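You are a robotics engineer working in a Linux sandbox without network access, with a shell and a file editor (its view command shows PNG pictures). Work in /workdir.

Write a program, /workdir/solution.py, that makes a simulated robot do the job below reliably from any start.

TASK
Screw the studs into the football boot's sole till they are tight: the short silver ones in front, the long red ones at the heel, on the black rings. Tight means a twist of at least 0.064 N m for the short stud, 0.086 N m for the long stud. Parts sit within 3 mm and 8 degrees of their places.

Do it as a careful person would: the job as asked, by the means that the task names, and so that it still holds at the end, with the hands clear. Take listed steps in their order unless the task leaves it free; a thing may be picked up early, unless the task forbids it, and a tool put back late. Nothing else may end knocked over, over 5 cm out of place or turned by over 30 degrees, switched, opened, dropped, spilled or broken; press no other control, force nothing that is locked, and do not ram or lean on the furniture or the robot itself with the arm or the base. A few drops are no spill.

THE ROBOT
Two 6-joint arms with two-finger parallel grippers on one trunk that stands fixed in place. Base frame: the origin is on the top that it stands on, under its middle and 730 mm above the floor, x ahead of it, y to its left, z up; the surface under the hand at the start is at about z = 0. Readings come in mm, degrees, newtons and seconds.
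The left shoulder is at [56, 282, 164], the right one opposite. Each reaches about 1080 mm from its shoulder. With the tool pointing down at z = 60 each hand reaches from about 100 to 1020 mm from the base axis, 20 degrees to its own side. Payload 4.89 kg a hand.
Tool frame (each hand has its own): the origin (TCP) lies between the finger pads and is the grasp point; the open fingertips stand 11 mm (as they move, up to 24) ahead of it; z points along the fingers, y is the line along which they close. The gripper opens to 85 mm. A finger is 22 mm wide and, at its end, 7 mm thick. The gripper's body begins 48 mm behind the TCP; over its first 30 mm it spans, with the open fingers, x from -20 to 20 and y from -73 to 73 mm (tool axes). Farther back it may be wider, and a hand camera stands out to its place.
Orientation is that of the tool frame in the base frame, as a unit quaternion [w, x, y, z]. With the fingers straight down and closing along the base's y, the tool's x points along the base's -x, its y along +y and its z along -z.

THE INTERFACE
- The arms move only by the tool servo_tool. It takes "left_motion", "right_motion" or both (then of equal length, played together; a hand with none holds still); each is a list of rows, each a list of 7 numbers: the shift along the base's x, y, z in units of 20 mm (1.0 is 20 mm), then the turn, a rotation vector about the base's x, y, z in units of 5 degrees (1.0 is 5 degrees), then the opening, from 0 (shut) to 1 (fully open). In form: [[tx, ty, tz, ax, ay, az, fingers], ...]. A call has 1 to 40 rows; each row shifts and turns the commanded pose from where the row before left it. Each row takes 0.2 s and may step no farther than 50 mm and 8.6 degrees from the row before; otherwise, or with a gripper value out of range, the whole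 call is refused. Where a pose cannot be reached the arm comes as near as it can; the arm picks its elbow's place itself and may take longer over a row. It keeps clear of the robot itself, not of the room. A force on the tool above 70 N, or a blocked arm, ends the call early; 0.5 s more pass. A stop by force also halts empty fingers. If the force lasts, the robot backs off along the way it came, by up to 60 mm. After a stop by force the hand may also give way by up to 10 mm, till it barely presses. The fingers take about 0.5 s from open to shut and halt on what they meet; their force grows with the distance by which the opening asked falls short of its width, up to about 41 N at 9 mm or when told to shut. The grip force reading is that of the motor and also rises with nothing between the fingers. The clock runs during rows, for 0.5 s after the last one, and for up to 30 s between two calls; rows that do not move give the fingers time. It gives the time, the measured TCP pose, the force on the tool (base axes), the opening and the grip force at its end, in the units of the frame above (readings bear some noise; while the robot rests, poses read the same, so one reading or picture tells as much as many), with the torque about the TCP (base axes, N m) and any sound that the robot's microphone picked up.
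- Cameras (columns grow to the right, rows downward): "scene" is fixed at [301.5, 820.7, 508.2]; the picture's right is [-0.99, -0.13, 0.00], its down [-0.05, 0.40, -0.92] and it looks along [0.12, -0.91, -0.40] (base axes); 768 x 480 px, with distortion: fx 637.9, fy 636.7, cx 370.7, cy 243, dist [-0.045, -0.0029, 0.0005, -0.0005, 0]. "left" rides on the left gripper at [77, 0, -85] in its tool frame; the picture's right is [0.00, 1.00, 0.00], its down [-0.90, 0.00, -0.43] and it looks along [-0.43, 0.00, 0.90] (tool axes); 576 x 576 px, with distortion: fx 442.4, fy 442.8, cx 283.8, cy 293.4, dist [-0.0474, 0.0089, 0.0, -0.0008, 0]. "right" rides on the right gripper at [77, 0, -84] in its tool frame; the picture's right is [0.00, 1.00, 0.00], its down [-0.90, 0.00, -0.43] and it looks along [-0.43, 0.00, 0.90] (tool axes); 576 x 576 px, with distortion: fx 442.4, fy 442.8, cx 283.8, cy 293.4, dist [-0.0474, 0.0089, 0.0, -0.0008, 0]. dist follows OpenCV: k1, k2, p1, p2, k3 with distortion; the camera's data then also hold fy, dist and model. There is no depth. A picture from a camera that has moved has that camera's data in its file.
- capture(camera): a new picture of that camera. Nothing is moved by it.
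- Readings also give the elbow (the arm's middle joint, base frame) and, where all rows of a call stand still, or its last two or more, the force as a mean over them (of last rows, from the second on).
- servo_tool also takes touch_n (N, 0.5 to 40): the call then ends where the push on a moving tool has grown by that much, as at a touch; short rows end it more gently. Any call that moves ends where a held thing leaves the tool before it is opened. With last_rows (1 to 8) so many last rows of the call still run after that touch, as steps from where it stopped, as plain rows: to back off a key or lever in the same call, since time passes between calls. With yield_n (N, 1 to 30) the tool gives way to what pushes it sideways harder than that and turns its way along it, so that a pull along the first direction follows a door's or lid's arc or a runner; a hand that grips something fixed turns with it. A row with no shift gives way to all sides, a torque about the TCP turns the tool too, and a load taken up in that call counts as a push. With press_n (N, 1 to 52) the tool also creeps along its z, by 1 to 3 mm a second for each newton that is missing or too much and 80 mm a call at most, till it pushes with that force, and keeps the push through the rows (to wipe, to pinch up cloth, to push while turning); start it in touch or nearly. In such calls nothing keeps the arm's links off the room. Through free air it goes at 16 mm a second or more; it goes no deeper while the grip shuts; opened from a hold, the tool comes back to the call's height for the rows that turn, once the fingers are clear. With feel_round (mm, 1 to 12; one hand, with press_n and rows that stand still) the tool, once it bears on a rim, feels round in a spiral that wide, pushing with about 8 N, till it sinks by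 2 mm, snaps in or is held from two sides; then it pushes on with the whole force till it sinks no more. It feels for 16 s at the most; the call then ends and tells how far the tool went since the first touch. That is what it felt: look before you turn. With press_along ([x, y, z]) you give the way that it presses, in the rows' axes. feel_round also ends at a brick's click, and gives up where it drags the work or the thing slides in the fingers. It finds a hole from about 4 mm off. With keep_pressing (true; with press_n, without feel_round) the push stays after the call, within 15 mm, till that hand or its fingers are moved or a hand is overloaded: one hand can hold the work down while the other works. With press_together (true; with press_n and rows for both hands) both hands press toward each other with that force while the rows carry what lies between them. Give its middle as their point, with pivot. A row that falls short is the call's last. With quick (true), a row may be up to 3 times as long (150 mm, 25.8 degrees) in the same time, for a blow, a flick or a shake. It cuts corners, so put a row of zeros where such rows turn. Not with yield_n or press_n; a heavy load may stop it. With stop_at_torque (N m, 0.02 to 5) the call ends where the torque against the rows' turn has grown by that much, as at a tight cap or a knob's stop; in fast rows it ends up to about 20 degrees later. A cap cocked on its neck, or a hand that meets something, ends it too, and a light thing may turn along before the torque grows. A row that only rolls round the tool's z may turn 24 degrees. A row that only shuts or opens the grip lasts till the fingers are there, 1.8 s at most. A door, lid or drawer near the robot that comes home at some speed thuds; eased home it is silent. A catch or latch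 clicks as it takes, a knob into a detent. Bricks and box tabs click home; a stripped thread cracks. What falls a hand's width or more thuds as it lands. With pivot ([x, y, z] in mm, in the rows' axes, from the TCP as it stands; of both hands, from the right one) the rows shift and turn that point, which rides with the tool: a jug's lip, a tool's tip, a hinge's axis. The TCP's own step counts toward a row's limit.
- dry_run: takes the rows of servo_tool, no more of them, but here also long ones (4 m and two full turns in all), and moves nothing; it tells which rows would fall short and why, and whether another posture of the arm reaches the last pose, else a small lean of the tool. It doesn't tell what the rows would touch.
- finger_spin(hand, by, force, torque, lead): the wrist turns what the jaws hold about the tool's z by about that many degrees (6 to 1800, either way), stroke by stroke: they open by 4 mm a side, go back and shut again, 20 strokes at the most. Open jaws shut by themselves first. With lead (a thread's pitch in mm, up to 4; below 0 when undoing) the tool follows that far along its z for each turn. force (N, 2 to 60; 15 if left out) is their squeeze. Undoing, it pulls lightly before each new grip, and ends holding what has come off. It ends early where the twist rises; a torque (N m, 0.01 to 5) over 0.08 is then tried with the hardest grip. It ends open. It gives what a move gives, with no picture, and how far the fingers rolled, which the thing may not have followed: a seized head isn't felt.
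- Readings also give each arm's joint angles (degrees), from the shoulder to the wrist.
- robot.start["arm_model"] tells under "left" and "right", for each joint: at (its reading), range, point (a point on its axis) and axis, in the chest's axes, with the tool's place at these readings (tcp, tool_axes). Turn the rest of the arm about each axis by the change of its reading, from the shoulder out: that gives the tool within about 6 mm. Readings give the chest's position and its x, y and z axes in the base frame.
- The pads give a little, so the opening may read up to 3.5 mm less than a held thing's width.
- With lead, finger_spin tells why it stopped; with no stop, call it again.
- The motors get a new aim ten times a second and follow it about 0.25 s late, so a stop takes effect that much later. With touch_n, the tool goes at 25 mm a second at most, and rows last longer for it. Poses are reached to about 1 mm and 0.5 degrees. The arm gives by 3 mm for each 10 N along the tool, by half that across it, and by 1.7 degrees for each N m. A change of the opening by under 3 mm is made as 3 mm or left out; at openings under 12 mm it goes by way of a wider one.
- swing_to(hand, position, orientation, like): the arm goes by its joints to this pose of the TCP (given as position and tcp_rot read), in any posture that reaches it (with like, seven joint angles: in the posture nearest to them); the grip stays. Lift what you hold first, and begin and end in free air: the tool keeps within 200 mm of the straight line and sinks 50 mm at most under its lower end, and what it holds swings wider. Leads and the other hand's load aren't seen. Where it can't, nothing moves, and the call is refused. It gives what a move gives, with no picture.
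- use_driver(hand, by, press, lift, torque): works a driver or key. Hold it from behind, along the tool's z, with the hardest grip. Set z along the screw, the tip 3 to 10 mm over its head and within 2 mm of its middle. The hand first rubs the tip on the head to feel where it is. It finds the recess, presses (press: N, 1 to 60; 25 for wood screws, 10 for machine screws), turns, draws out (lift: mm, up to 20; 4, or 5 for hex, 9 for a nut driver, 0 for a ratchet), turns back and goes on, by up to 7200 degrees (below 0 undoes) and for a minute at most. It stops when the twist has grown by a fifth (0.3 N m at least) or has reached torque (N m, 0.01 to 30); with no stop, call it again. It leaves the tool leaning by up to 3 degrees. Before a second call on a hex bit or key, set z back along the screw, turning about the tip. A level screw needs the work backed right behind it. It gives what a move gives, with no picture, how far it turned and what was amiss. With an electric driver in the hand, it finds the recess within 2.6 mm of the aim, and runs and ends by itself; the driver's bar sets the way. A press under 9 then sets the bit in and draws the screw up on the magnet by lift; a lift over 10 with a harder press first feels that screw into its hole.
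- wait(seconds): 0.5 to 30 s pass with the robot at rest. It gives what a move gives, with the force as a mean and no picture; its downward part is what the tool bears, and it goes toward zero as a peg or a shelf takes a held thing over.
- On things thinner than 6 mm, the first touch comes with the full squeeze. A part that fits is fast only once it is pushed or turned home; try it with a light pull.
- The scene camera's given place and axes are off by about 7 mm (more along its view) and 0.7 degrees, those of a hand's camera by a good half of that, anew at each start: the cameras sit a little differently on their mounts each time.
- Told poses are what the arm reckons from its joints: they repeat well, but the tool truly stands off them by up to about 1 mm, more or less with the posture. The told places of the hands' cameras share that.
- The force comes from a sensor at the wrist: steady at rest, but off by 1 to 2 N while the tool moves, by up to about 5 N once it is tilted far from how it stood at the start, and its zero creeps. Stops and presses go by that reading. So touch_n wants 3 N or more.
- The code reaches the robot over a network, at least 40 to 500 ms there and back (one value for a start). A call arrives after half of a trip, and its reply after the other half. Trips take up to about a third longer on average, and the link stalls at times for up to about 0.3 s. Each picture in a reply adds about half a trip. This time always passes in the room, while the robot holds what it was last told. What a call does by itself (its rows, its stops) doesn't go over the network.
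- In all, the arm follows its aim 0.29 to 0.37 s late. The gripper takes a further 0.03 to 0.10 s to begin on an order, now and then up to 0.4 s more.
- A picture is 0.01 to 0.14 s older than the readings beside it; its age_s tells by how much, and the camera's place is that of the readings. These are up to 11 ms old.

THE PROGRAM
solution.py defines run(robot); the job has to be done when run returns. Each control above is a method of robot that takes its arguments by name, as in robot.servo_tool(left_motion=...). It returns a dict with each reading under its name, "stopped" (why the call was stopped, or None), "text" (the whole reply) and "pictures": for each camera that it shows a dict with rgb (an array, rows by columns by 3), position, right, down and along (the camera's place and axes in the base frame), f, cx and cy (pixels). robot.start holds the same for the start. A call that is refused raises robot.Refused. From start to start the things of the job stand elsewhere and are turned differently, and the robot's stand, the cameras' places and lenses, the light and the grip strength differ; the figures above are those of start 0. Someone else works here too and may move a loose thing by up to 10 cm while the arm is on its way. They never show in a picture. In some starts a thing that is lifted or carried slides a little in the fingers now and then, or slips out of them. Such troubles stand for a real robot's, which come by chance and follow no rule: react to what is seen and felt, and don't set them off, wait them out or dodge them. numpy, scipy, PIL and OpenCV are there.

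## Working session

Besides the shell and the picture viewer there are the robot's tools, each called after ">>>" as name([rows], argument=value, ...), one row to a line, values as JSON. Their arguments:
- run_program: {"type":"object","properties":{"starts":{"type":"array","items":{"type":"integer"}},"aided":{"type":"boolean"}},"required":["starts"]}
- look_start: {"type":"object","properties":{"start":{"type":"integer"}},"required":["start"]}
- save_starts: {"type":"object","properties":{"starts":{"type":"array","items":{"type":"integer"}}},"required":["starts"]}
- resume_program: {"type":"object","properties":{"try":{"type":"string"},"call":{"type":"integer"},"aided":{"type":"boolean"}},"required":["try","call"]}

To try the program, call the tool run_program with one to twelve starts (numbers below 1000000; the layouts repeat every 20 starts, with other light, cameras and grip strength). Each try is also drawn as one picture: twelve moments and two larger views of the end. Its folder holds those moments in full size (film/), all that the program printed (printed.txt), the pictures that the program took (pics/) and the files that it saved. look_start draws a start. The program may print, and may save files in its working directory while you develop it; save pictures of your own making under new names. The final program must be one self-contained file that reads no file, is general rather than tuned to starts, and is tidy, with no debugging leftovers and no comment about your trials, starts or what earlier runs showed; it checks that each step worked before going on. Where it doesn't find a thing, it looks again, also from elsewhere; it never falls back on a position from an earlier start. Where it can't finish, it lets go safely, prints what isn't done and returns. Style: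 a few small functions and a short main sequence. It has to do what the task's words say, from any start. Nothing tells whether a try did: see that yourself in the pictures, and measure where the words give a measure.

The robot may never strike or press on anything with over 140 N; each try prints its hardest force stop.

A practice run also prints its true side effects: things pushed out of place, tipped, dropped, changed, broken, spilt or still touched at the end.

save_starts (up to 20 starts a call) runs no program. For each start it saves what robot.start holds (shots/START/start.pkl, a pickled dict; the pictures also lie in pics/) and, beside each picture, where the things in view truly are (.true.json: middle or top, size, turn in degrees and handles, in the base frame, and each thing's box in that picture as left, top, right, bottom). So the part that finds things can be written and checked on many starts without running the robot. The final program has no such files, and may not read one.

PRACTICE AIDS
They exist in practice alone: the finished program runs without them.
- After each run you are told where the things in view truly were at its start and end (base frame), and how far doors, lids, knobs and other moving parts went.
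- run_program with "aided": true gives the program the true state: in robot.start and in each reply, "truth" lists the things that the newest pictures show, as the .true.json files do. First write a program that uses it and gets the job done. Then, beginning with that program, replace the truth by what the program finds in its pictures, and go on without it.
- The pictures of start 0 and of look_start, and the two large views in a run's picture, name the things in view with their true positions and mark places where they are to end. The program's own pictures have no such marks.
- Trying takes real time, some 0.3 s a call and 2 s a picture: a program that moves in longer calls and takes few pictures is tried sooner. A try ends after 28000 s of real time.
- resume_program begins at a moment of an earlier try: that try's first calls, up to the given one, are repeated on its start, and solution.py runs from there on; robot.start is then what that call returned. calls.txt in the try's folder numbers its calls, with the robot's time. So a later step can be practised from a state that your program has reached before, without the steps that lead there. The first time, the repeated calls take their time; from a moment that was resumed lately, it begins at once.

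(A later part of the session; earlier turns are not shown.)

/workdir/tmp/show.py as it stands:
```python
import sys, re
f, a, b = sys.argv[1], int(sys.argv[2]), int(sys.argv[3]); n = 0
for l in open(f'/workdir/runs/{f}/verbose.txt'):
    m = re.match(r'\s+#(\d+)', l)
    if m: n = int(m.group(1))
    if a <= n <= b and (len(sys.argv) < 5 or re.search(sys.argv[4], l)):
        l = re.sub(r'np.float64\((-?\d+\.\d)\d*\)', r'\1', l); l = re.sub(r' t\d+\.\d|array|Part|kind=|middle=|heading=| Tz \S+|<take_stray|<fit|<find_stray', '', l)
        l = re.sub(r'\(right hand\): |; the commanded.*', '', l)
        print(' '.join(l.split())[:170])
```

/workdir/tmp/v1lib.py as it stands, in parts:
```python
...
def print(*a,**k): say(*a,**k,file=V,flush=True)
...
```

>>> run_program(starts=[106,107,118,120,121,122,124,125], aided=true)

```text
start 106: the program ran to its end; ended at 1134 s after 526 calls; force stops 0; side effects: none; picture: runs/024_start106/film.png
truly, at the start (base frame, mm): boot cradle middle [320.0, 173.0, 58.0], turned -15.0 degrees; spacer ring middle [271.0, -216.0, 26.0], turned -90.0 degrees; spacer ring middle [319.0, -216.0, 26.0], turned -90.0 degrees; short stud middle [271.0, -86.0, 20.0], turned -90.0 degrees; short stud middle [319.0, -86.0, 20.0], turned -90.0 degrees; short stud middle [271.0, -130.0, 20.0], turned -90.0 degrees; short stud middle [319.0, -130.0, 20.0], turned -90.0 degrees; long stud middle [271.0, -174.0, 22.0], turned -90.0 degrees; long stud middle [319.0, -174.0, 22.0], turned -90.0 degrees; boot stud leaflet middle [598.0, -30.0, 133.0], turned -90.0 degrees; pink t-shirt middle [649.0, 414.0, 46.0], its own corners (two of the hem, then the upper outer ends) [[747.0, 371.0, 2.0], [715.0, 390.0,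 2.0], [745.0, 453.0, 31.0], [744.0, 440.0, 4.0]], the middle of its top edge [590.0, 435.0, 79.0], 12% lying open; stud block middle [295.0, -150.0, 14.0], turned -90.0 degrees
truly, at the end (base frame, mm): boot cradle middle [320.0, 173.0, 58.0], turned -15.0 degrees; spacer ring middle [273.0, -148.0, 18.0], turned -104.0 degrees; spacer ring middle [234.0, 219.0, 114.0], turned -105.0 degrees; short stud middle [272.0, -85.0, 20.0], turned -90.0 degrees; short stud middle [349.0, 195.0, 121.0], turned 38.0 degrees; short stud middle [273.0, -129.0, 20.0], turned -99.0 degrees; short stud middle [320.0, -130.0, 20.0], turned -90.0 degrees; long stud middle [272.0, -173.0, 22.0], turned -90.0 degrees; long stud middle [392.0, -404.0, 8.0], turned -92.0 degrees; boot stud leaflet middle [598.0, -30.0, 133.0], turned -90.0 degrees; pink t-shirt middle [649.0, 414.0, 46.0], its own corners (two of the hem, then the upper outer ends) [[747.0, 371.0, 2.0], [715.0, 390.0, 2.0], [745.0, 453.0, 31.0], [744.0, 440.0, 4.0]], the middle of its top edge [590.0, 435.0, 79.0], 12% lying open; stud block middle [296.0, -150.0, 14.0], turned -90.0 degrees
Socket 1: the spacer ring slipped out of the fingers
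Socket 1: the spacer ring is not to be seen
Socket 1: the spacer ring is not to be seen
Socket 1: no long stud could be taken
Socket 1: the long stud is not to be seen
Socket 1: the long stud is not to be seen
Socket 1: the long stud slipped out of the fingers
Socket 1: the long stud could not be taken up again
Socket 3: the short stud slipped out of the fingers
Not done: the long stud of socket 1

start 107: the program ran to its end; ended at 667 s after 311 calls; force stops 0; side effects: none; picture: runs/024_start107/film.png
truly, at the start (base frame, mm): boot cradle middle [242.0, 233.0, 58.0], turned -149.0 degrees; spacer ring middle [259.0, -162.0, 26.0], turned -91.0 degrees; spacer ring middle [307.0, -163.0, 26.0], turned -91.0 degrees; short stud middle [261.0, -32.0, 20.0], turned -91.0 degrees; short stud middle [309.0, -33.0, 20.0], turned -91.0 degrees; short stud middle [260.0, -76.0, 20.0], turned -91.0 degrees; short stud middle [308.0, -77.0, 20.0], turned -91.0 degrees; long stud middle [260.0, -120.0, 22.0], turned -91.0 degrees; long stud middle [308.0, -121.0, 22.0], turned -91.0 degrees; boot stud leaflet middle [615.0, 63.0, 133.0], turned -83.0 degrees; pink t-shirt middle [649.0, 463.0, 46.0], its own corners (two of the hem, then the upper outer ends) [[747.0, 421.0, 2.0], [715.0, 440.0, 2.0], [746.0, 503.0, 31.0], [744.0, 489.0, 4.0]], the middle of its top edge [590.0, 485.0, 79.0], 12% lying open; stud block middle [284.0, -96.0, 14.0], turned -91.0 degrees
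truly, at the end (base frame, mm): boot cradle middle [242.0, 233.0, 58.0], turned -149.0 degrees; spacer ring middle [335.0, 262.0, 114.0], turned -108.0 degrees; spacer ring middle [307.0, -163.0, 26.0], turned -91.0 degrees; short stud middle [238.0, 197.0, 121.0], turned -72.0 degrees; short stud middle [259.0, -76.0, 20.0], turned -91.0 degrees; short stud middle [308.0, -77.0, 20.0], turned -91.0 degrees; long stud middle [493.0, 121.0, 8.0], turned -67.0 degrees; long stud middle [335.0, 262.0, 127.0], turned 103.0 degrees; stud block middle [284.0, -96.0, 14.0], turned -91.0 degrees; boot stud leaflet middle [615.0, 63.0, 133.0], turned -83.0 degrees
Socket 1: the spacer ring slipped out of the fingers
Socket 1: the long stud slipped out of the fingers
Socket 1: the long stud is not to be seen
Socket 1: the long stud is not to be seen
Socket 3: the short stud slipped out of the fingers

start 118: the program ran to its end; ended at 564 s after 254 calls; force stops 0; side effects: none; picture: runs/024_start118/film.png
truly, at the start (base frame, mm): boot cradle middle [237.0, 183.0, 58.0], turned -13.0 degrees; spacer ring middle [265.0, -165.0, 26.0], turned -90.0 degrees; spacer ring middle [313.0, -165.0, 26.0], turned -90.0 degrees; short stud middle [264.0, -35.0, 20.0], turned -90.0 degrees; short stud middle [312.0, -35.0, 20.0], turned -90.0 degrees; short stud middle [264.0, -79.0, 20.0], turned -90.0 degrees; short stud middle [312.0, -79.0, 20.0], turned -90.0 degrees; long stud middle [264.0, -123.0, 22.0], turned -90.0 degrees; long stud middle [312.0, -123.0, 22.0], turned -90.0 degrees; boot stud leaflet middle [559.0, 75.0, 133.0], turned -97.0 degrees; pink t-shirt middle [649.0, 464.0, 46.0], its own corners (two of the hem, then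 the upper outer ends) [[747.0, 421.0, 2.0], [715.0, 440.0, 2.0], [745.0, 503.0, 31.0], [744.0, 490.0, 4.0]], the middle of its top edge [590.0, 485.0, 79.0], 12% lying open
truly, at the end (base frame, mm): boot cradle middle [237.0, 183.0, 58.0], turned -13.0 degrees; spacer ring middle [150.0, 225.0, 114.0], turned -46.0 degrees; spacer ring middle [315.0, -169.0, 26.0], turned -89.0 degrees; short stud middle [265.0, -40.0, 20.0], turned -89.0 degrees; short stud middle [265.0, 206.0, 121.0], turned 105.0 degrees; short stud middle [266.0, -85.0, 20.0], turned -84.0 degrees; short stud middle [313.0, -83.0, 20.0], turned -89.0 degrees; long stud middle [150.0, 225.0, 127.0], turned 55.0 degrees; long stud middle [314.0, -127.0, 22.0], turned -89.0 degrees; boot stud leaflet middle [559.0, 75.0, 133.0], turned -97.0 degrees; stud block middle [290.0, -103.0, 14.0], turned -89.0 degrees
Socket 1: the spacer ring slipped out of the fingers
Socket 1: the long stud slipped out of the fingers
Socket 1: stopped in row 21 (right hand): the held thing left the tool; the commanded pose is now the measured one
Socket 3: the short stud slipped out of the fingers

start 120: the program ran to its end; ended at 1466 s after 631 calls; force stops 0; side effects: none; picture: runs/024_start120/film.png
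truly, at the start (base frame, mm): boot cradle middle [310.0, 177.0, 58.0], turned -142.0 degrees; spacer ring middle [321.0, -166.0, 26.0], turned -90.0 degrees; spacer ring middle [369.0, -166.0, 26.0], turned -90.0 degrees; short stud middle [369.0, -36.0, 20.0], turned -90.0 degrees; short stud middle [321.0, -80.0, 20.0], turned -90.0 degrees; short stud middle [369.0, -80.0, 20.0], turned -90.0 degrees; long stud middle [321.0, -124.0, 22.0], turned -90.0 degrees; long stud middle [369.0, -124.0, 22.0], turned -90.0 degrees; boot stud leaflet middle [668.0, 29.0, 133.0], turned -99.0 degrees; pink t-shirt middle [699.0, 463.0, 46.0], its own corners (two of the hem, then the upper outer ends) [[797.0, 421.0, 2.0], [765.0, 439.0, 2.0], [796.0, 503.0, 31.0], [794.0, 489.0, 4.0]], the middle of its top edge [640.0, 485.0, 79.0], 12% lying open
truly, at the end (base frame, mm): boot cradle middle [309.0, 177.0, 58.0], turned -142.0 degrees; spacer ring middle [398.0, 218.0, 114.0], turned -29.0 degrees; spacer ring middle [369.0, -160.0, 26.0], turned -90.0 degrees; short stud middle [310.0, 141.0, 121.0], turned 98.0 degrees; short stud middle [393.0, -402.0, 8.0], turned -20.0 degrees; short stud middle [369.0, -73.0, 20.0], turned -90.0 degrees; long stud middle [397.0, 217.0, 127.0], turned 157.0 degrees; long stud middle [370.0, -118.0, 22.0], turned -90.0 degrees; stud block middle [345.0, -94.0, 14.0], turned -90.0 degrees; boot stud leaflet middle [668.0, 29.0, 133.0], turned -99.0 degrees
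Socket 1: the spacer ring slipped out of the fingers
Socket 1: the long stud slipped out of the fingers
Socket 1: the long stud could not be taken up again
Socket 3: the short stud slipped out of the fingers
Socket 3: the short stud could not be taken up again
Socket 3: the short stud could not be taken up again

start 121: the program ran to its end; ended at 919 s after 375 calls; force stops 0; side effects: none; picture: runs/024_start121/film.png
truly, at the start (base frame, mm): boot cradle middle [294.0, 213.0, 58.0], turned -33.0 degrees; spacer ring middle [280.0, -165.0, 26.0], turned -86.0 degrees; spacer ring middle [328.0, -162.0, 26.0], turned -86.0 degrees; short stud middle [271.0, -36.0, 20.0], turned -86.0 degrees; short stud middle [319.0, -32.0, 20.0], turned -86.0 degrees; short stud middle [274.0, -80.0, 20.0], turned -86.0 degrees; short stud middle [322.0, -76.0, 20.0], turned -86.0 degrees; long stud middle [277.0, -124.0, 22.0], turned -86.0 degrees; long stud middle [325.0, -120.0, 22.0], turned -86.0 degrees; boot stud leaflet middle [596.0, 71.0, 133.0], turned -93.0 degrees; pink t-shirt middle [649.0, 463.0, 46.0], its own corners (two of the hem, then the upper outer ends) [[747.0, 421.0, 2.0], [715.0, 440.0, 2.0], [746.0, 503.0, 31.0], [744.0, 489.0, 4.0]], the middle of its top edge [590.0, 485.0, 79.0], 12% lying open
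truly, at the end (base frame, mm): boot cradle middle [294.0, 213.0, 58.0], turned -33.0 degrees; spacer ring middle [227.0, 283.0, 114.0], turned -51.0 degrees; spacer ring middle [328.0, -162.0, 26.0], turned -86.0 degrees; short stud middle [271.0, -36.0, 20.0], turned -86.0 degrees; short stud middle [328.0, 225.0, 121.0], turned -139.0 degrees; short stud middle [274.0, -80.0, 20.0], turned -86.0 degrees; short stud middle [322.0, -76.0, 20.0], turned -86.0 degrees; long stud middle [227.0, 283.0, 127.0], turned 51.0 degrees; long stud middle [325.0, -120.0, 22.0], turned -86.0 degrees; boot stud leaflet middle [596.0, 71.0, 133.0], turned -93.0 degrees; stud block middle [299.0, -98.0, 14.0], turned -86.0 degrees
Socket 1: the spacer ring slipped out of the fingers
Socket 1: the long stud slipped out of the fingers
Socket 1: the long stud could not be taken up again
Socket 3: the short stud slipped out of the fingers

start 122: the program ran to its end; ended at 834 s after 352 calls; force stops 0; side effects: none; picture: runs/024_start122/film.png
truly, at the start (base frame, mm): boot cradle middle [380.0, 192.0, 58.0], turned 92.0 degrees; spacer ring middle [321.0, -216.0, 26.0], turned -90.0 degrees; spacer ring middle [369.0, -216.0, 26.0], turned -90.0 degrees; short stud middle [321.0, -86.0, 20.0], turned -90.0 degrees; short stud middle [369.0, -86.0, 20.0], turned -90.0 degrees; short stud middle [321.0, -130.0, 20.0], turned -90.0 degrees; short stud middle [369.0, -130.0, 20.0], turned -90.0 degrees; long stud middle [321.0, -174.0, 22.0], turned -90.0 degrees; long stud middle [369.0, -174.0, 22.0], turned -90.0 degrees; boot stud leaflet middle [629.0, -19.0, 133.0], turned -72.0 degrees; stud block middle [345.0, -150.0, 14.0], turned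 -90.0 degrees; pink t-shirt middle [699.0, 413.0, 46.0], its own corners (two of the hem, then the upper outer ends) [[797.0, 371.0, 2.0], [765.0, 389.0, 2.0], [796.0, 453.0, 31.0], [794.0, 439.0, 4.0]], the middle of its top edge [640.0, 435.0, 79.0], 12% lying open
truly, at the end (base frame, mm): boot cradle middle [380.0, 192.0, 58.0], turned 92.0 degrees; spacer ring middle [360.0, 98.0, 114.0], turned 4.0 degrees; spacer ring middle [369.0, -211.0, 26.0], turned -90.0 degrees; short stud middle [320.0, -81.0, 20.0], turned -90.0 degrees; short stud middle [350.0, 213.0, 121.0], turned 99.0 degrees; short stud middle [321.0, -127.0, 20.0], turned -90.0 degrees; short stud middle [369.0, -125.0, 20.0], turned -90.0 degrees; long stud middle [360.0, 97.0, 127.0], turned 92.0 degrees; boot stud leaflet middle [629.0, -19.0, 133.0], turned -72.0 degrees
Socket 1: the spacer ring slipped out of the fingers
Socket 1: the long stud slipped out of the fingers
Socket 1: the long stud could not be taken up again
Socket 1: stopped in row 4 (right hand): the held thing left the tool; the commanded pose is now the measured one
Socket 3: the short stud slipped out of the fingers

start 124: the program ran to its end; ended at 1122 s after 474 calls; force stops 0; side effects: none; picture: runs/024_start124/film.png
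truly, at the start (base frame, mm): boot cradle middle [307.0, 191.0, 58.0], turned -144.0 degrees; spacer ring middle [330.0, -165.0, 26.0], turned -90.0 degrees; spacer ring middle [378.0, -165.0, 26.0], turned -90.0 degrees; short stud middle [330.0, -35.0, 20.0], turned -90.0 degrees; short stud middle [378.0, -35.0, 20.0], turned -90.0 degrees; short stud middle [330.0, -79.0, 20.0], turned -90.0 degrees; short stud middle [378.0, -79.0, 20.0], turned -90.0 degrees; long stud middle [330.0, -123.0, 22.0], turned -90.0 degrees; long stud middle [378.0, -123.0, 22.0], turned -90.0 degrees; boot stud leaflet middle [615.0, 33.0, 133.0], turned -100.0 degrees; pink t-shirt middle [699.0, 463.0, 46.0], its own corners (two of the hem, then the upper outer ends) [[797.0, 421.0, 2.0], [765.0, 439.0, 2.0], [796.0, 503.0, 31.0], [794.0, 489.0, 4.0]], the middle of its top edge [640.0, 485.0, 79.0], 12% lying open; stud block middle [354.0, -99.0, 14.0], turned -90.0 degrees
truly, at the end (base frame, mm): boot cradle middle [306.0, 190.0, 58.0], turned -145.0 degrees; spacer ring middle [396.0, 226.0, 114.0], turned -139.0 degrees; spacer ring middle [378.0, -165.0, 26.0], turned -90.0 degrees; short stud middle [330.0, -35.0, 20.0], turned -90.0 degrees; short stud middle [373.0, -394.0, 10.0], turned -20.0 degrees; short stud middle [305.0, 154.0, 121.0], turned 100.0 degrees; short stud middle [378.0, -79.0, 20.0], turned -90.0 degrees; long stud middle [396.0, 226.0, 127.0], turned -143.0 degrees; long stud middle [378.0, -123.0, 22.0], turned -90.0 degrees; stud block middle [354.0, -99.0, 14.0], turned -90.0 degrees; boot stud leaflet middle [615.0, 33.0, 133.0], turned -100.0 degrees
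Socket 1: the spacer ring slipped out of the fingers
Socket 1: the long stud slipped out of the fingers
Socket 3: the short stud slipped out of the fingers
Socket 3: the short stud could not be taken up again
Socket 3: the short stud could not be taken up again

start 125: the program ran to its end; ended at 1503 s after 719 calls; force stops 0; side effects: none; picture: runs/024_start125/film.png
truly, at the start (base frame, mm): boot cradle middle [238.0, 80.0, 58.0], turned -158.0 degrees; spacer ring middle [271.0, -216.0, 26.0], turned -90.0 degrees; spacer ring middle [319.0, -216.0, 26.0], turned -90.0 degrees; short stud middle [319.0, -86.0, 20.0], turned -90.0 degrees; short stud middle [271.0, -130.0, 20.0], turned -90.0 degrees; short stud middle [319.0, -130.0, 20.0], turned -90.0 degrees; long stud middle [271.0, -174.0, 22.0], turned -90.0 degrees; long stud middle [319.0, -174.0, 22.0], turned -90.0 degrees; boot stud leaflet middle [629.0, -57.0, 133.0], turned -94.0 degrees
truly, at the end (base frame, mm): boot cradle middle [238.0, 80.0, 58.0], turned -158.0 degrees; spacer ring middle [289.0, -186.0, 18.0], turned 92.0 degrees; spacer ring middle [333.0, 94.0, 114.0], turned -90.0 degrees; short stud middle [271.0, -86.0, 20.0], turned -90.0 degrees; short stud middle [228.0, 45.0, 121.0], turned 99.0 degrees; short stud middle [271.0, -130.0, 20.0], turned -90.0 degrees; short stud middle [319.0, -130.0, 20.0], turned -90.0 degrees; long stud middle [358.0, -388.0, 8.0], turned 79.0 degrees; long stud middle [392.0, -400.0, 8.0], turned 70.0 degrees; stud block middle [295.0, -150.0, 14.0], turned -90.0 degrees
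Socket 1: the spacer ring slipped out of the fingers
Socket 1: the spacer ring is not to be seen
Socket 1: the spacer ring is not to be seen
Socket 1: the long stud slipped out of the fingers
Socket 1: the long stud could not be taken up again
Socket 1: the long stud could not be taken up again
Socket 1: no long stud could be taken
Socket 1: the long stud could not be taken up again
Socket 3: the short stud slipped out of the fingers
Not done: the long stud of socket 1
```

```bash
cd /workdir; cp tmp/core.py solution.py; cp tmp/core.py tmp/core_v4.py; grep -n "truth\|pickle\|open(" solution.py; python tmp/trans.py 24; for s in 120 124 125; do echo "== $s"; python tmp/show.py 024_start$s 0 900 'TROUBLE take_st|^part_in.*stud|^plan_grasp|^pick_up -> F' | cut -c1-110 | tail -12; done
```

```text
kind lean facing tilt turn
('long', 40, 1, 0, 40) {40: 3, 90: 1}
('long', 90, -1, 0, 0) {90: 1}
('long', 90, 0, 0, 0) {90: 7, 'lost': 1, 110: 1}
('long', 90, 0, 40, 0) {90: 1}
('long', 90, 1, -18, 90) {90: 2, 'lost': 1, 0: 4, 110: 1}
('long', 90, 1, 0, 0) {90: 6}
('long', 90, 1, 40, 0) {90: 1}
('long', 110, 0, 0, 0) {90: 1, 110: 1}
('long', 110, 1, 0, 70) {110: 4, 90: 2, 40: 1, 0: 1}
('short', 90, 0, -18, 0) {90: 1}
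('short', 90, 0, 0, 0) {90: 12}
('short', 90, 1, -18, 90) {0: 3, 90: 1}
('short', 90, 1, 0, 0) {90: 11}
== 120
plan_grasp -> Grasp(tcp=([ 390.79, -403.71, 28.9 ]), yaw=68.8, tilt=0, righted=0)
part_in -> (('short stud', ([ 391.1 , -400.86, 7.72]), 160.2, lean=90), 131.1)
plan_grasp -> Grasp(tcp=([ 391.95, -398.51, 28.22]), yaw=-109.7, tilt=0, righted=0)
part_in -> (('short stud', ([ 391.76, -401.65, 7.92]), -110.8, lean=90), 123.1)
plan_grasp -> Grasp(tcp=([ 390.87, -403.99, 28.42]), yaw=69.1, tilt=0, righted=0)
part_in -> (('short stud', ([ 393.51, -401.47, 7.93]), 160.3, lean=90), 129.2)
plan_grasp -> Grasp(tcp=([ 394.35, -399.12, 28.43]), yaw=-109.6, tilt=0, righted=0)
part_in -> (('short stud', ([ 392.16, -402.17, 8.12]), -111.0, lean=90), 123.3)
plan_grasp -> Grasp(tcp=([ 391.26, -404.51, 28.62]), yaw=68.9, tilt=0, righted=0)
part_in -> (('short stud', ([ 392.84, -400.93, 8.07]), 160.5, lean=90), 132.3)
plan_grasp -> Grasp(tcp=([ 393.68, -398.58, 28.57]), yaw=-109.4, tilt=0, righted=0)
TROUBLE take_stray: the short stud could not be taken up again
== 124
plan_grasp -> Grasp(tcp=([ 393.71, -399.11, 28.42]), yaw=-110.2, tilt=0, righted=0)
part_in -> (('short stud', ([ 392.93, -401.34, 7.78]), -110.7, lean=90), 117.7)
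plan_grasp -> Grasp(tcp=([ 392.05, -403.68, 28.28]), yaw=69.2, tilt=0, righted=0)
part_in -> (('short stud', ([ 392.5 , -401.15, 7.69]), 159.7, lean=90), 131.7)
plan_grasp -> Grasp(tcp=([ 393.37, -398.81, 28.19]), yaw=-110.2, tilt=0, righted=0)
part_in -> (('short stud', ([ 392.13, -400.85, 8.07]), -111.0, lean=90), 117.5)
plan_grasp -> Grasp(tcp=([ 391.24, -403.19, 28.57]), yaw=68.9, tilt=0, righted=0)
part_in -> (('short stud', ([ 392.14, -400.59, 7.38]), 159.5, lean=90), 132.4)
plan_grasp -> Grasp(tcp=([ 391.27, -402.93, 27.88]), yaw=69.5, tilt=0, righted=0)
part_in -> (('short stud', ([ 392.3 , -400.58, 7.48]), 69.7, lean=90), 121.1)
plan_grasp -> Grasp(tcp=([ 395.32, -392.41, 26.2 ]), yaw=-110.2, tilt=-18, righted=72)
TROUBLE take_stray: the short stud could not be taken up again
== 125
part_in -> (('long stud', ([ 348.4 , -384.48, 8.02]), 163.8, lean=90), 108.4)
plan_grasp -> Grasp(tcp=([ 349.1 , -382.08, 28.52]), yaw=-106.1, tilt=0, righted=0)
part_in -> (('long stud', ([ 348.4 , -391.56, 7.68]), -84.5, lean=90), 123.3)
plan_grasp -> Grasp(tcp=([ 348.35, -400.28, 26.4 ]), yaw=89.6, tilt=-18, righted=72)
part_in -> (('long stud', ([ 403.8 , -404.2 , 8.33]), 169.7, lean=110), 103.8)
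plan_grasp -> Grasp(tcp=([ 401.34, -403.76, 28.83]), yaw=-10.2, tilt=0, righted=70)
part_in -> (('long stud', ([ 422.08, -423.13, 8.95]), 122.4, lean=110), 122.2)
plan_grasp -> Grasp(tcp=([ 420.74, -421.02, 29.45]), yaw=-57.5, tilt=0, righted=70)
TROUBLE take_stray: the long stud could not be taken up again
part_in -> (('short stud', ([296.23, 63.68, 103.95]), 152.6, lean=90), 62.4)
part_in -> (('short stud', ([318.57, -86.09, 21.26]), 59.3, lean=0), 134.3)
plan_grasp -> Grasp(tcp=([318.57, -86.09, 41.76]), yaw=59.3, tilt=0, righted=0)
```

>>> run_program(starts=[132,133,134,135,136,137,138,139,140,142,145,147])

```text
start 132: the program ran to its end; ended at 948 s after 371 calls; force stops 0; side effects: none; picture: runs/025_start132/film.png
truly, at the start (base frame, mm): boot cradle middle [262.0, 195.0, 58.0], turned 94.0 degrees; spacer ring middle [321.0, -166.0, 26.0], turned -90.0 degrees; spacer ring middle [369.0, -166.0, 26.0], turned -90.0 degrees; short stud middle [321.0, -36.0, 20.0], turned -90.0 degrees; short stud middle [369.0, -36.0, 20.0], turned -90.0 degrees; short stud middle [321.0, -80.0, 20.0], turned -90.0 degrees; short stud middle [369.0, -80.0, 20.0], turned -90.0 degrees; long stud middle [321.0, -124.0, 22.0], turned -90.0 degrees; long stud middle [369.0, -124.0, 22.0], turned -90.0 degrees; boot stud leaflet middle [706.0, 69.0, 133.0], turned -103.0 degrees
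truly, at the end (base frame, mm): boot cradle middle [261.0, 194.0, 58.0], turned 94.0 degrees; spacer ring middle [246.0, 99.0, 114.0], turned -76.0 degrees; spacer ring middle [290.0, 102.0, 114.0], turned -91.0 degrees; short stud middle [289.0, 218.0, 116.0], turned -90.0 degrees; short stud middle [231.0, 214.0, 116.0], turned -75.0 degrees; short stud middle [232.0, 268.0, 116.0], turned -90.0 degrees; short stud middle [288.0, 272.0, 116.0], turned -90.0 degrees; long stud middle [290.0, 102.0, 122.0], turned -90.0 degrees; long stud middle [245.0, 99.0, 122.0], turned -90.0 degrees
Socket 3: stopped in row 4 (right hand): the held thing left the tool; the commanded pose is now the measured one

start 133: the program ran to its end; ended at 841 s after 325 calls; force stops 0; side effects: none; picture: runs/025_start133/film.png
truly, at the start (base frame, mm): boot cradle middle [409.0, 211.0, 58.0], turned 73.0 degrees; spacer ring middle [321.0, -166.0, 26.0], turned -90.0 degrees; spacer ring middle [369.0, -166.0, 26.0], turned -90.0 degrees; short stud middle [321.0, -36.0, 20.0], turned -90.0 degrees; short stud middle [369.0, -36.0, 20.0], turned -90.0 degrees; short stud middle [321.0, -80.0, 20.0], turned -90.0 degrees; short stud middle [369.0, -80.0, 20.0], turned -90.0 degrees; long stud middle [321.0, -124.0, 22.0], turned -90.0 degrees; long stud middle [369.0, -124.0, 22.0], turned -90.0 degrees; boot stud leaflet middle [695.0, 33.0, 133.0], turned -98.0 degrees; pink t-shirt middle [699.0, 463.0, 46.0], its own corners (two of the hem, then the upper outer ends) [[797.0, 421.0, 2.0], [765.0, 439.0, 2.0], [796.0, 503.0, 31.0], [794.0, 489.0, 4.0]], the middle of its top edge [640.0, 485.0, 79.0], 12% lying open; stud block middle [345.0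, -100.0, 14.0], turned -90.0 degrees
truly, at the end (base frame, mm): boot cradle middle [409.0, 210.0, 58.0], turned 73.0 degrees; spacer ring middle [361.0, 126.0, 114.0], turned -91.0 degrees; spacer ring middle [404.0, 113.0, 114.0], turned -91.0 degrees; short stud middle [408.0, 290.0, 116.0], turned -82.0 degrees; short stud middle [388.0, 240.0, 116.0], turned -81.0 degrees; short stud middle [443.0, 223.0, 116.0], turned -82.0 degrees; short stud middle [462.0, 274.0, 116.0], turned -79.0 degrees; long stud middle [404.0, 114.0, 122.0], turned -90.0 degrees; long stud middle [361.0, 127.0, 122.0], turned -87.0 degrees; pink t-shirt middle [699.0, 463.0, 46.0], its own corners (two of the hem, then the upper outer ends) [[797.0, 421.0, 2.0], [765.0, 439.0, 2.0], [796.0, 503.0, 31.0], [794.0, 489.0, 4.0]], the middle of its top edge [640.0, 485.0, 79.0], 12% lying open; boot stud leaflet middle [695.0, 33.0, 133.0], turned -98.0 degrees

start 134: the program ran to its end; ended at 790 s after 294 calls; force stops 0; side effects: none; picture: runs/025_start134/film.png
truly, at the start (base frame, mm): boot cradle middle [367.0, 183.0, 58.0], turned -158.0 degrees; spacer ring middle [321.0, -166.0, 26.0], turned -90.0 degrees; spacer ring middle [369.0, -166.0, 26.0], turned -90.0 degrees; short stud middle [321.0, -36.0, 20.0], turned -90.0 degrees; short stud middle [369.0, -36.0, 20.0], turned -90.0 degrees; short stud middle [321.0, -80.0, 20.0], turned -90.0 degrees; short stud middle [369.0, -80.0, 20.0], turned -90.0 degrees; long stud middle [321.0, -124.0, 22.0], turned -90.0 degrees; long stud middle [369.0, -124.0, 22.0], turned -90.0 degrees; boot stud leaflet middle [696.0, 81.0, 133.0], turned -104.0 degrees; stud block middle [345.0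, -100.0, 14.0], turned -90.0 degrees; pink t-shirt middle [699.0, 464.0, 46.0], its own corners (two of the hem, then the upper outer ends) [[797.0, 421.0, 2.0], [765.0, 440.0, 2.0], [795.0, 503.0, 31.0], [794.0, 490.0, 4.0]], the middle of its top edge [640.0, 485.0, 79.0], 12% lying open
truly, at the end (base frame, mm): boot cradle middle [367.0, 182.0, 58.0], turned -157.0 degrees; spacer ring middle [462.0, 197.0, 114.0], turned -91.0 degrees; spacer ring middle [446.0, 239.0, 114.0], turned -91.0 degrees; short stud middle [336.0, 200.0, 116.0], turned -90.0 degrees; short stud middle [358.0, 147.0, 116.0], turned -90.0 degrees; short stud middle [306.0, 131.0, 116.0], turned -90.0 degrees; short stud middle [285.0, 182.0, 116.0], turned -90.0 degrees; long stud middle [445.0, 239.0, 122.0], turned -90.0 degrees; long stud middle [463.0, 197.0, 122.0], turned -91.0 degrees; stud block middle [345.0, -100.0, 14.0], turned -90.0 degrees

start 135: the program ran to its end; ended at 800 s after 286 calls; force stops 0; side effects: none; picture: runs/025_start135/film.png
truly, at the start (base frame, mm): boot cradle middle [256.0, 76.0, 58.0], turned -3.0 degrees; spacer ring middle [221.0, -216.0, 26.0], turned -90.0 degrees; spacer ring middle [269.0, -216.0, 26.0], turned -90.0 degrees; short stud middle [221.0, -86.0, 20.0], turned -90.0 degrees; short stud middle [269.0, -86.0, 20.0], turned -90.0 degrees; short stud middle [221.0, -130.0, 20.0], turned -90.0 degrees; short stud middle [269.0, -130.0, 20.0], turned -90.0 degrees; long stud middle [221.0, -174.0, 22.0], turned -90.0 degrees; long stud middle [269.0, -174.0, 22.0], turned -90.0 degrees; boot stud leaflet middle [548.0, -35.0, 133.0], turned -101.0 degrees
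truly, at the end (base frame, mm): boot cradle middle [256.0, 75.0, 58.0], turned -3.0 degrees; spacer ring middle [163.0, 102.0, 114.0], turned -91.0 degrees; spacer ring middle [161.0, 58.0, 114.0], turned -90.0 degrees; short stud middle [330.0, 38.0, 116.0], turned -89.0 degrees; short stud middle [276.0, 45.0, 116.0], turned -98.0 degrees; short stud middle [279.0, 102.0, 116.0], turned -90.0 degrees; short stud middle [333.0, 94.0, 116.0], turned -90.0 degrees; long stud middle [163.0, 102.0, 122.0], turned -90.0 degrees; long stud middle [161.0, 58.0, 122.0], turned -86.0 degrees; boot stud leaflet middle [548.0, -35.0, 133.0], turned -101.0 degrees; stud block middle [245.0, -150.0, 14.0], turned -90.0 degrees

start 136: the program ran to its end; ended at 862 s after 349 calls; force stops 0; side effects: none; picture: runs/025_start136/film.png
truly, at the start (base frame, mm): boot cradle middle [370.0, 110.0, 58.0], turned 112.0 degrees; spacer ring middle [321.0, -216.0, 26.0], turned -90.0 degrees; spacer ring middle [369.0, -216.0, 26.0], turned -90.0 degrees; short stud middle [321.0, -86.0, 20.0], turned -90.0 degrees; short stud middle [369.0, -86.0, 20.0], turned -90.0 degrees; short stud middle [321.0, -130.0, 20.0], turned -90.0 degrees; short stud middle [369.0, -130.0, 20.0], turned -90.0 degrees; long stud middle [321.0, -174.0, 22.0], turned -90.0 degrees; long stud middle [369.0, -174.0, 22.0], turned -90.0 degrees; boot stud leaflet middle [662.0, -28.0, 133.0], turned -91.0 degrees; pink t-shirt middle [699.0, 413.0, 46.0], its own corners (two of the hem, then the upper outer ends) [[797.0, 371.0, 2.0], [765.0, 389.0, 2.0], [796.0, 453.0, 31.0], [794.0, 439.0, 4.0]], the middle of its top edge [640.0, 435.0, 79.0], 12% lying open; stud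 block middle [345.0, -150.0, 14.0], turned -90.0 degrees
truly, at the end (base frame, mm): boot cradle middle [369.0, 109.0, 58.0], turned 112.0 degrees; spacer ring middle [383.0, 13.0, 114.0], turned -91.0 degrees; spacer ring middle [425.0, 30.0, 114.0], turned -91.0 degrees; short stud middle [388.0, 140.0, 116.0], turned -90.0 degrees; short stud middle [334.0, 119.0, 116.0], turned -90.0 degrees; short stud middle [319.0, 171.0, 116.0], turned -90.0 degrees; short stud middle [371.0, 192.0, 116.0], turned -85.0 degrees; long stud middle [425.0, 30.0, 122.0], turned -91.0 degrees; long stud middle [383.0, 14.0, 122.0], turned -86.0 degrees; boot stud leaflet middle [662.0, -28.0, 133.0], turned -91.0 degrees; stud block middle [345.0, -150.0, 14.0], turned -90.0 degrees

start 137: the program ran to its end; ended at 756 s after 284 calls; force stops 0; side effects: none; picture: runs/025_start137/film.png
truly, at the start (base frame, mm): boot cradle middle [306.0, 270.0, 58.0], turned -115.0 degrees; spacer ring middle [271.0, -166.0, 26.0], turned -90.0 degrees; spacer ring middle [319.0, -166.0, 26.0], turned -90.0 degrees; short stud middle [271.0, -36.0, 20.0], turned -90.0 degrees; short stud middle [319.0, -36.0, 20.0], turned -90.0 degrees; short stud middle [271.0, -80.0, 20.0], turned -90.0 degrees; short stud middle [319.0, -80.0, 20.0], turned -90.0 degrees; long stud middle [271.0, -124.0, 22.0], turned -90.0 degrees; long stud middle [319.0, -124.0, 22.0], turned -90.0 degrees; pink t-shirt middle [649.0, 464.0, 46.0], its own corners (two of the hem, then the upper outer ends) [[747.0, 421.0, 2.0], [715.0, 440.0, 2.0], [745.0, 503.0, 31.0], [744.0, 490.0, 4.0]], the middle of its top edge [590.0, 485.0, 79.0], 12% lying open; boot stud leaflet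 middle [623.0, 53.0, 133.0], turned -73.0 degrees; stud block middle [295.0, -100.0, 14.0], turned -90.0 degrees
truly, at the end (base frame, mm): boot cradle middle [306.0, 270.0, 58.0], turned -115.0 degrees; spacer ring middle [366.0, 345.0, 114.0], turned -90.0 degrees; spacer ring middle [325.0, 364.0, 114.0], turned -91.0 degrees; short stud middle [270.0, 262.0, 116.0], turned -90.0 degrees; short stud middle [323.0, 237.0, 116.0], turned -90.0 degrees; short stud middle [295.0, 191.0, 116.0], turned -90.0 degrees; short stud middle [245.0, 214.0, 116.0], turned -90.0 degrees; long stud middle [366.0, 345.0, 122.0], turned -88.0 degrees; long stud middle [326.0, 364.0, 122.0], turned -92.0 degrees; stud block middle [295.0, -100.0, 14.0], turned -90.0 degrees

start 138: the program ran to its end; ended at 895 s after 364 calls; force stops 0; side effects: none; picture: runs/025_start138/film.png
truly, at the start (base frame, mm): boot cradle middle [237.0, 183.0, 58.0], turned -13.0 degrees; spacer ring middle [265.0, -165.0, 26.0], turned -90.0 degrees; spacer ring middle [313.0, -165.0, 26.0], turned -90.0 degrees; short stud middle [264.0, -35.0, 20.0], turned -90.0 degrees; short stud middle [312.0, -35.0, 20.0], turned -90.0 degrees; short stud middle [264.0, -79.0, 20.0], turned -90.0 degrees; short stud middle [312.0, -79.0, 20.0], turned -90.0 degrees; long stud middle [264.0, -123.0, 22.0], turned -90.0 degrees; long stud middle [312.0, -123.0, 22.0], turned -90.0 degrees; boot stud leaflet middle [559.0, 75.0, 133.0], turned -97.0 degrees; pink t-shirt middle [649.0, 464.0, 46.0], its own corners (two of the hem, then the upper outer ends) [[747.0, 421.0, 2.0], [715.0, 440.0, 2.0], [745.0, 503.0, 31.0], [744.0, 490.0, 4.0]], the middle of its top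 edge [590.0, 485.0, 79.0], 12% lying open
truly, at the end (base frame, mm): boot cradle middle [236.0, 182.0, 58.0], turned -13.0 degrees; spacer ring middle [150.0, 224.0, 114.0], turned -90.0 degrees; spacer ring middle [140.0, 180.0, 114.0], turned -90.0 degrees; short stud middle [252.0, 149.0, 116.0], turned -90.0 degrees; short stud middle [264.0, 205.0, 116.0], turned -146.0 degrees; short stud middle [316.0, 189.0, 116.0], turned -93.0 degrees; short stud middle [304.0, 134.0, 116.0], turned -90.0 degrees; long stud middle [150.0, 224.0, 122.0], turned -84.0 degrees; long stud middle [140.0, 181.0, 122.0], turned -91.0 degrees; boot stud leaflet middle [559.0, 75.0, 133.0], turned -97.0 degrees; stud block middle [288.0, -99.0, 14.0], turned -90.0 degrees

start 139: the program ran to its end; ended at 779 s after 287 calls; force stops 0; side effects: none; picture: runs/025_start139/film.png
truly, at the start (base frame, mm): boot cradle middle [287.0, 219.0, 58.0], turned -106.0 degrees; spacer ring middle [221.0, -166.0, 26.0], turned -90.0 degrees; spacer ring middle [269.0, -166.0, 26.0], turned -90.0 degrees; short stud middle [221.0, -36.0, 20.0], turned -90.0 degrees; short stud middle [269.0, -36.0, 20.0], turned -90.0 degrees; short stud middle [221.0, -80.0, 20.0], turned -90.0 degrees; short stud middle [269.0, -80.0, 20.0], turned -90.0 degrees; long stud middle [221.0, -124.0, 22.0], turned -90.0 degrees; long stud middle [269.0, -124.0, 22.0], turned -90.0 degrees; pink t-shirt middle [599.0, 464.0, 46.0], its own corners (two of the hem, then the upper outer ends) [[697.0, 421.0, 2.0], [665.0, 440.0, 2.0], [696.0, 503.0, 31.0], [694.0, 489.0, 4.0]], the middle of its top edge [540.0, 485.0, 79.0], 12% lying open; boot stud leaflet middle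 [545.0, 40.0, 133.0], turned -84.0 degrees
truly, at the end (base frame, mm): boot cradle middle [288.0, 219.0, 58.0], turned -106.0 degrees; spacer ring middle [335.0, 303.0, 114.0], turned -106.0 degrees; spacer ring middle [292.0, 315.0, 114.0], turned -92.0 degrees; short stud middle [236.0, 155.0, 116.0], turned -91.0 degrees; short stud middle [309.0, 190.0, 116.0], turned -90.0 degrees; short stud middle [289.0, 139.0, 116.0], turned -88.0 degrees; short stud middle [254.0, 206.0, 116.0], turned -90.0 degrees; long stud middle [335.0, 303.0, 122.0], turned -87.0 degrees; long stud middle [292.0, 315.0, 122.0], turned -92.0 degrees; stud block middle [243.0, -99.0, 14.0], turned -89.0 degrees; boot stud leaflet middle [545.0, 40.0, 133.0], turned -84.0 degrees

start 140: the program ran to its end; ended at 847 s after 297 calls; force stops 0; side effects: none; picture: runs/025_start140/film.png
truly, at the start (base frame, mm): boot cradle middle [310.0, 177.0, 58.0], turned -142.0 degrees; spacer ring middle [321.0, -166.0, 26.0], turned -90.0 degrees; spacer ring middle [369.0, -166.0, 26.0], turned -90.0 degrees; short stud middle [321.0, -36.0, 20.0], turned -90.0 degrees; short stud middle [369.0, -36.0, 20.0], turned -90.0 degrees; short stud middle [321.0, -80.0, 20.0], turned -90.0 degrees; short stud middle [369.0, -80.0, 20.0], turned -90.0 degrees; long stud middle [321.0, -124.0, 22.0], turned -90.0 degrees; long stud middle [369.0, -124.0, 22.0], turned -90.0 degrees; boot stud leaflet middle [668.0, 29.0, 133.0], turned -99.0 degrees; pink t-shirt middle [699.0, 463.0, 46.0], its own corners (two of the hem, then the upper outer ends) [[797.0, 421.0, 2.0], [765.0, 439.0, 2.0], [796.0, 503.0, 31.0], [794.0, 489.0, 4.0]], the middle of its top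 edge [640.0, 485.0, 79.0], 12% lying open; stud block middle [345.0, -100.0, 14.0], turned -90.0 degrees
truly, at the end (base frame, mm): boot cradle middle [309.0, 177.0, 58.0], turned -142.0 degrees; spacer ring middle [397.0, 217.0, 114.0], turned -90.0 degrees; spacer ring middle [369.0, 253.0, 114.0], turned -90.0 degrees; short stud middle [264.0, 111.0, 116.0], turned -90.0 degrees; short stud middle [310.0, 140.0, 116.0], turned -90.0 degrees; short stud middle [230.0, 155.0, 116.0], turned -90.0 degrees; short stud middle [274.0, 186.0, 116.0], turned -89.0 degrees; long stud middle [369.0, 252.0, 122.0], turned -86.0 degrees; long stud middle [397.0, 217.0, 122.0], turned -89.0 degrees; stud block middle [345.0, -100.0, 14.0], turned -90.0 degrees

start 142: the program ran to its end; ended at 755 s after 285 calls; force stops 0; side effects: none; picture: runs/025_start142/film.png
truly, at the start (base frame, mm): boot cradle middle [380.0, 192.0, 58.0], turned 92.0 degrees; spacer ring middle [321.0, -216.0, 26.0], turned -90.0 degrees; spacer ring middle [369.0, -216.0, 26.0], turned -90.0 degrees; short stud middle [321.0, -86.0, 20.0], turned -90.0 degrees; short stud middle [369.0, -86.0, 20.0], turned -90.0 degrees; short stud middle [321.0, -130.0, 20.0], turned -90.0 degrees; short stud middle [369.0, -130.0, 20.0], turned -90.0 degrees; long stud middle [321.0, -174.0, 22.0], turned -90.0 degrees; long stud middle [369.0, -174.0, 22.0], turned -90.0 degrees; boot stud leaflet middle [629.0, -19.0, 133.0], turned -72.0 degrees; pink t-shirt middle [699.0, 413.0, 46.0], its own corners (two of the hem, then the upper outer ends) [[797.0, 371.0, 2.0], [765.0, 389.0, 2.0], [796.0, 453.0, 31.0], [794.0, 439.0, 4.0]], the middle of its top edge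 [640.0, 435.0, 79.0], 12% lying open; stud block middle [345.0, -150.0, 14.0], turned -90.0 degrees
truly, at the end (base frame, mm): boot cradle middle [380.0, 191.0, 58.0], turned 91.0 degrees; spacer ring middle [360.0, 97.0, 114.0], turned -91.0 degrees; spacer ring middle [405.0, 98.0, 114.0], turned -91.0 degrees; short stud middle [408.0, 214.0, 116.0], turned -87.0 degrees; short stud middle [350.0, 212.0, 116.0], turned -88.0 degrees; short stud middle [354.0, 267.0, 116.0], turned -84.0 degrees; short stud middle [410.0, 268.0, 116.0], turned -90.0 degrees; long stud middle [405.0, 98.0, 122.0], turned -90.0 degrees; long stud middle [360.0, 97.0, 122.0], turned -83.0 degrees; pink t-shirt middle [699.0, 413.0, 46.0], its own corners (two of the hem, then the upper outer ends) [[797.0, 371.0, 2.0], [765.0, 389.0, 2.0], [796.0, 453.0, 31.0], [794.0, 439.0, 4.0]], the middle of its top edge [640.0, 435.0, 79.0], 12% lying open; boot stud leaflet middle [629.0, -19.0, 133.0], turned -72.0 degrees

start 145: the program ran to its end; ended at 816 s after 293 calls; force stops 0; side effects: none; picture: runs/025_start145/film.png
truly, at the start (base frame, mm): boot cradle middle [238.0, 80.0, 58.0], turned -158.0 degrees; spacer ring middle [271.0, -216.0, 26.0], turned -90.0 degrees; spacer ring middle [319.0, -216.0, 26.0], turned -90.0 degrees; short stud middle [319.0, -86.0, 20.0], turned -90.0 degrees; short stud middle [271.0, -130.0, 20.0], turned -90.0 degrees; short stud middle [319.0, -130.0, 20.0], turned -90.0 degrees; long stud middle [271.0, -174.0, 22.0], turned -90.0 degrees; long stud middle [319.0, -174.0, 22.0], turned -90.0 degrees; boot stud leaflet middle [629.0, -57.0, 133.0], turned -94.0 degrees
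truly, at the end (base frame, mm): boot cradle middle [238.0, 80.0, 58.0], turned -158.0 degrees; spacer ring middle [334.0, 93.0, 114.0], turned -91.0 degrees; spacer ring middle [317.0, 136.0, 114.0], turned -91.0 degrees; short stud middle [176.0, 29.0, 116.0], turned -85.0 degrees; short stud middle [207.0, 99.0, 116.0], turned -102.0 degrees; short stud middle [228.0, 45.0, 116.0], turned -85.0 degrees; short stud middle [155.0, 81.0, 116.0], turned -90.0 degrees; long stud middle [333.0, 93.0, 122.0], turned -138.0 degrees; long stud middle [317.0, 135.0, 122.0], turned -106.0 degrees; stud block middle [295.0, -150.0, 14.0], turned -90.0 degrees

start 147: the program ran to its end; ended at 826 s after 309 calls; force stops 0; side effects: none; picture: runs/025_start147/film.png
truly, at the start (base frame, mm): boot cradle middle [242.0, 233.0, 58.0], turned -149.0 degrees; spacer ring middle [259.0, -162.0, 26.0], turned -91.0 degrees; spacer ring middle [307.0, -163.0, 26.0], turned -91.0 degrees; short stud middle [261.0, -32.0, 20.0], turned -91.0 degrees; short stud middle [309.0, -33.0, 20.0], turned -91.0 degrees; short stud middle [260.0, -76.0, 20.0], turned -91.0 degrees; short stud middle [308.0, -77.0, 20.0], turned -91.0 degrees; long stud middle [260.0, -120.0, 22.0], turned -91.0 degrees; long stud middle [308.0, -121.0, 22.0], turned -91.0 degrees; boot stud leaflet middle [615.0, 63.0, 133.0], turned -83.0 degrees; pink t-shirt middle [649.0, 463.0, 46.0], its own corners (two of the hem, then the upper outer ends) [[747.0, 421.0, 2.0], [715.0, 440.0, 2.0], [746.0, 503.0, 31.0], [744.0, 489.0, 4.0]], the middle of its top edge [590.0, 485.0, 79.0], 12% lying open
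truly, at the end (base frame, mm): boot cradle middle [243.0, 233.0, 58.0], turned -149.0 degrees; spacer ring middle [335.0, 261.0, 114.0], turned -92.0 degrees; spacer ring middle [311.0, 300.0, 114.0], turned -92.0 degrees; short stud middle [161.0, 221.0, 116.0], turned -92.0 degrees; short stud middle [209.0, 246.0, 116.0], turned -91.0 degrees; short stud middle [239.0, 196.0, 116.0], turned -91.0 degrees; short stud middle [190.0, 173.0, 116.0], turned -91.0 degrees; long stud middle [335.0, 262.0, 122.0], turned -91.0 degrees; long stud middle [312.0, 300.0, 122.0], turned -93.0 degrees; stud block middle [284.0, -96.0, 14.0], turned -91.0 degrees
```

```bash
cd /workdir; ls runs/025_start138 runs/025_start138/film | tr '\n' ' '; echo; sed -n '100,106p' runs/025_start138/calls.txt | cut -c1-250; grep -il "crack" runs/0*/*.txt | head; python - <<'E'
import re, glob
for f in sorted(glob.glob('/workdir/runs/018_*/verbose.txt')):
    out=[]; seq=[]
    for l in open(f):
        m=re.search(r' snug<.* Tz (\S+)',l)
        if m: seq.append(float(m.group(1)))
        if l.startswith('snug ->'): out.append(f"{seq[-1]}/{len(seq)}{'' if 'True' in l else 'F'}"); seq=[]
    print(f[14:25],' '.join(out))
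E
```

```text
runs/025_start138: calls.txt film film.png pics printed.txt solution.py  runs/025_start138/film: 00_0s.png 01_38s.png 02_70s.png 03_106s.png 04_155s.png 05_196s.png 06_280s.png 07_350s.png 08_491s.png 09_686s.png 10_766s.png 11_895s.png 
100 221.8 s servo_tool
101 223.2 s servo_tool
102 224.5 s servo_tool
103 226.0 s servo_tool
104 227.1 s servo_tool
105 230.0 s servo_tool
106 230.2 s capture
018_start80 -0.02/9F 0.17/4 0.18/5 0.0/9F 0.25/6 0.26/4 0.17/5 0.23/5
018_start81 0.22/3 0.01/9F 0.21/6 0.33/5 0.35/6 0.0/9F 0.16/3 0.01/9F 0.24/4
018_start82 0.18/4 0.23/4 0.28/4 0.02/9F 0.25/5 0.15/4 0.34/5
018_start83 0.16/4 0.17/3 0.01/9F 0.27/5 0.27/4 0.29/5 0.34/6
018_start84 0.17/4 0.26/4 0.39/5 0.35/5 0.24/4 0.53/6
018_start85 0.18/5 0.19/5 0.2/5 0.14/3 0.21/4 0.02/9F 0.25/2
018_start86 0.16/3 0.2/2 0.24/5 0.23/4 0.45/4 0.43/4
018_start87 0.17/2 0.16/4 0.27/3 0.4/5 0.35/3 0.47/4
018_start88 -0.01/9F 0.18/4 0.17/4 0.01/9F 0.19/4 0.36/4 0.02/9F 0.36/5 0.0/9F 0.36/5
018_start89 0.18/3 0.23/3 0.43/4 0.01/9F 0.23/5 0.38/5 0.42/4
018_start90 0.21/4 0.22/4 0.25/3 0.2/4 0.14/3 0.34/3
018_start91 0.19/3 0.2/4 0.27/3 0.01/9F 0.31/3 0.25/5 0.34/5
```

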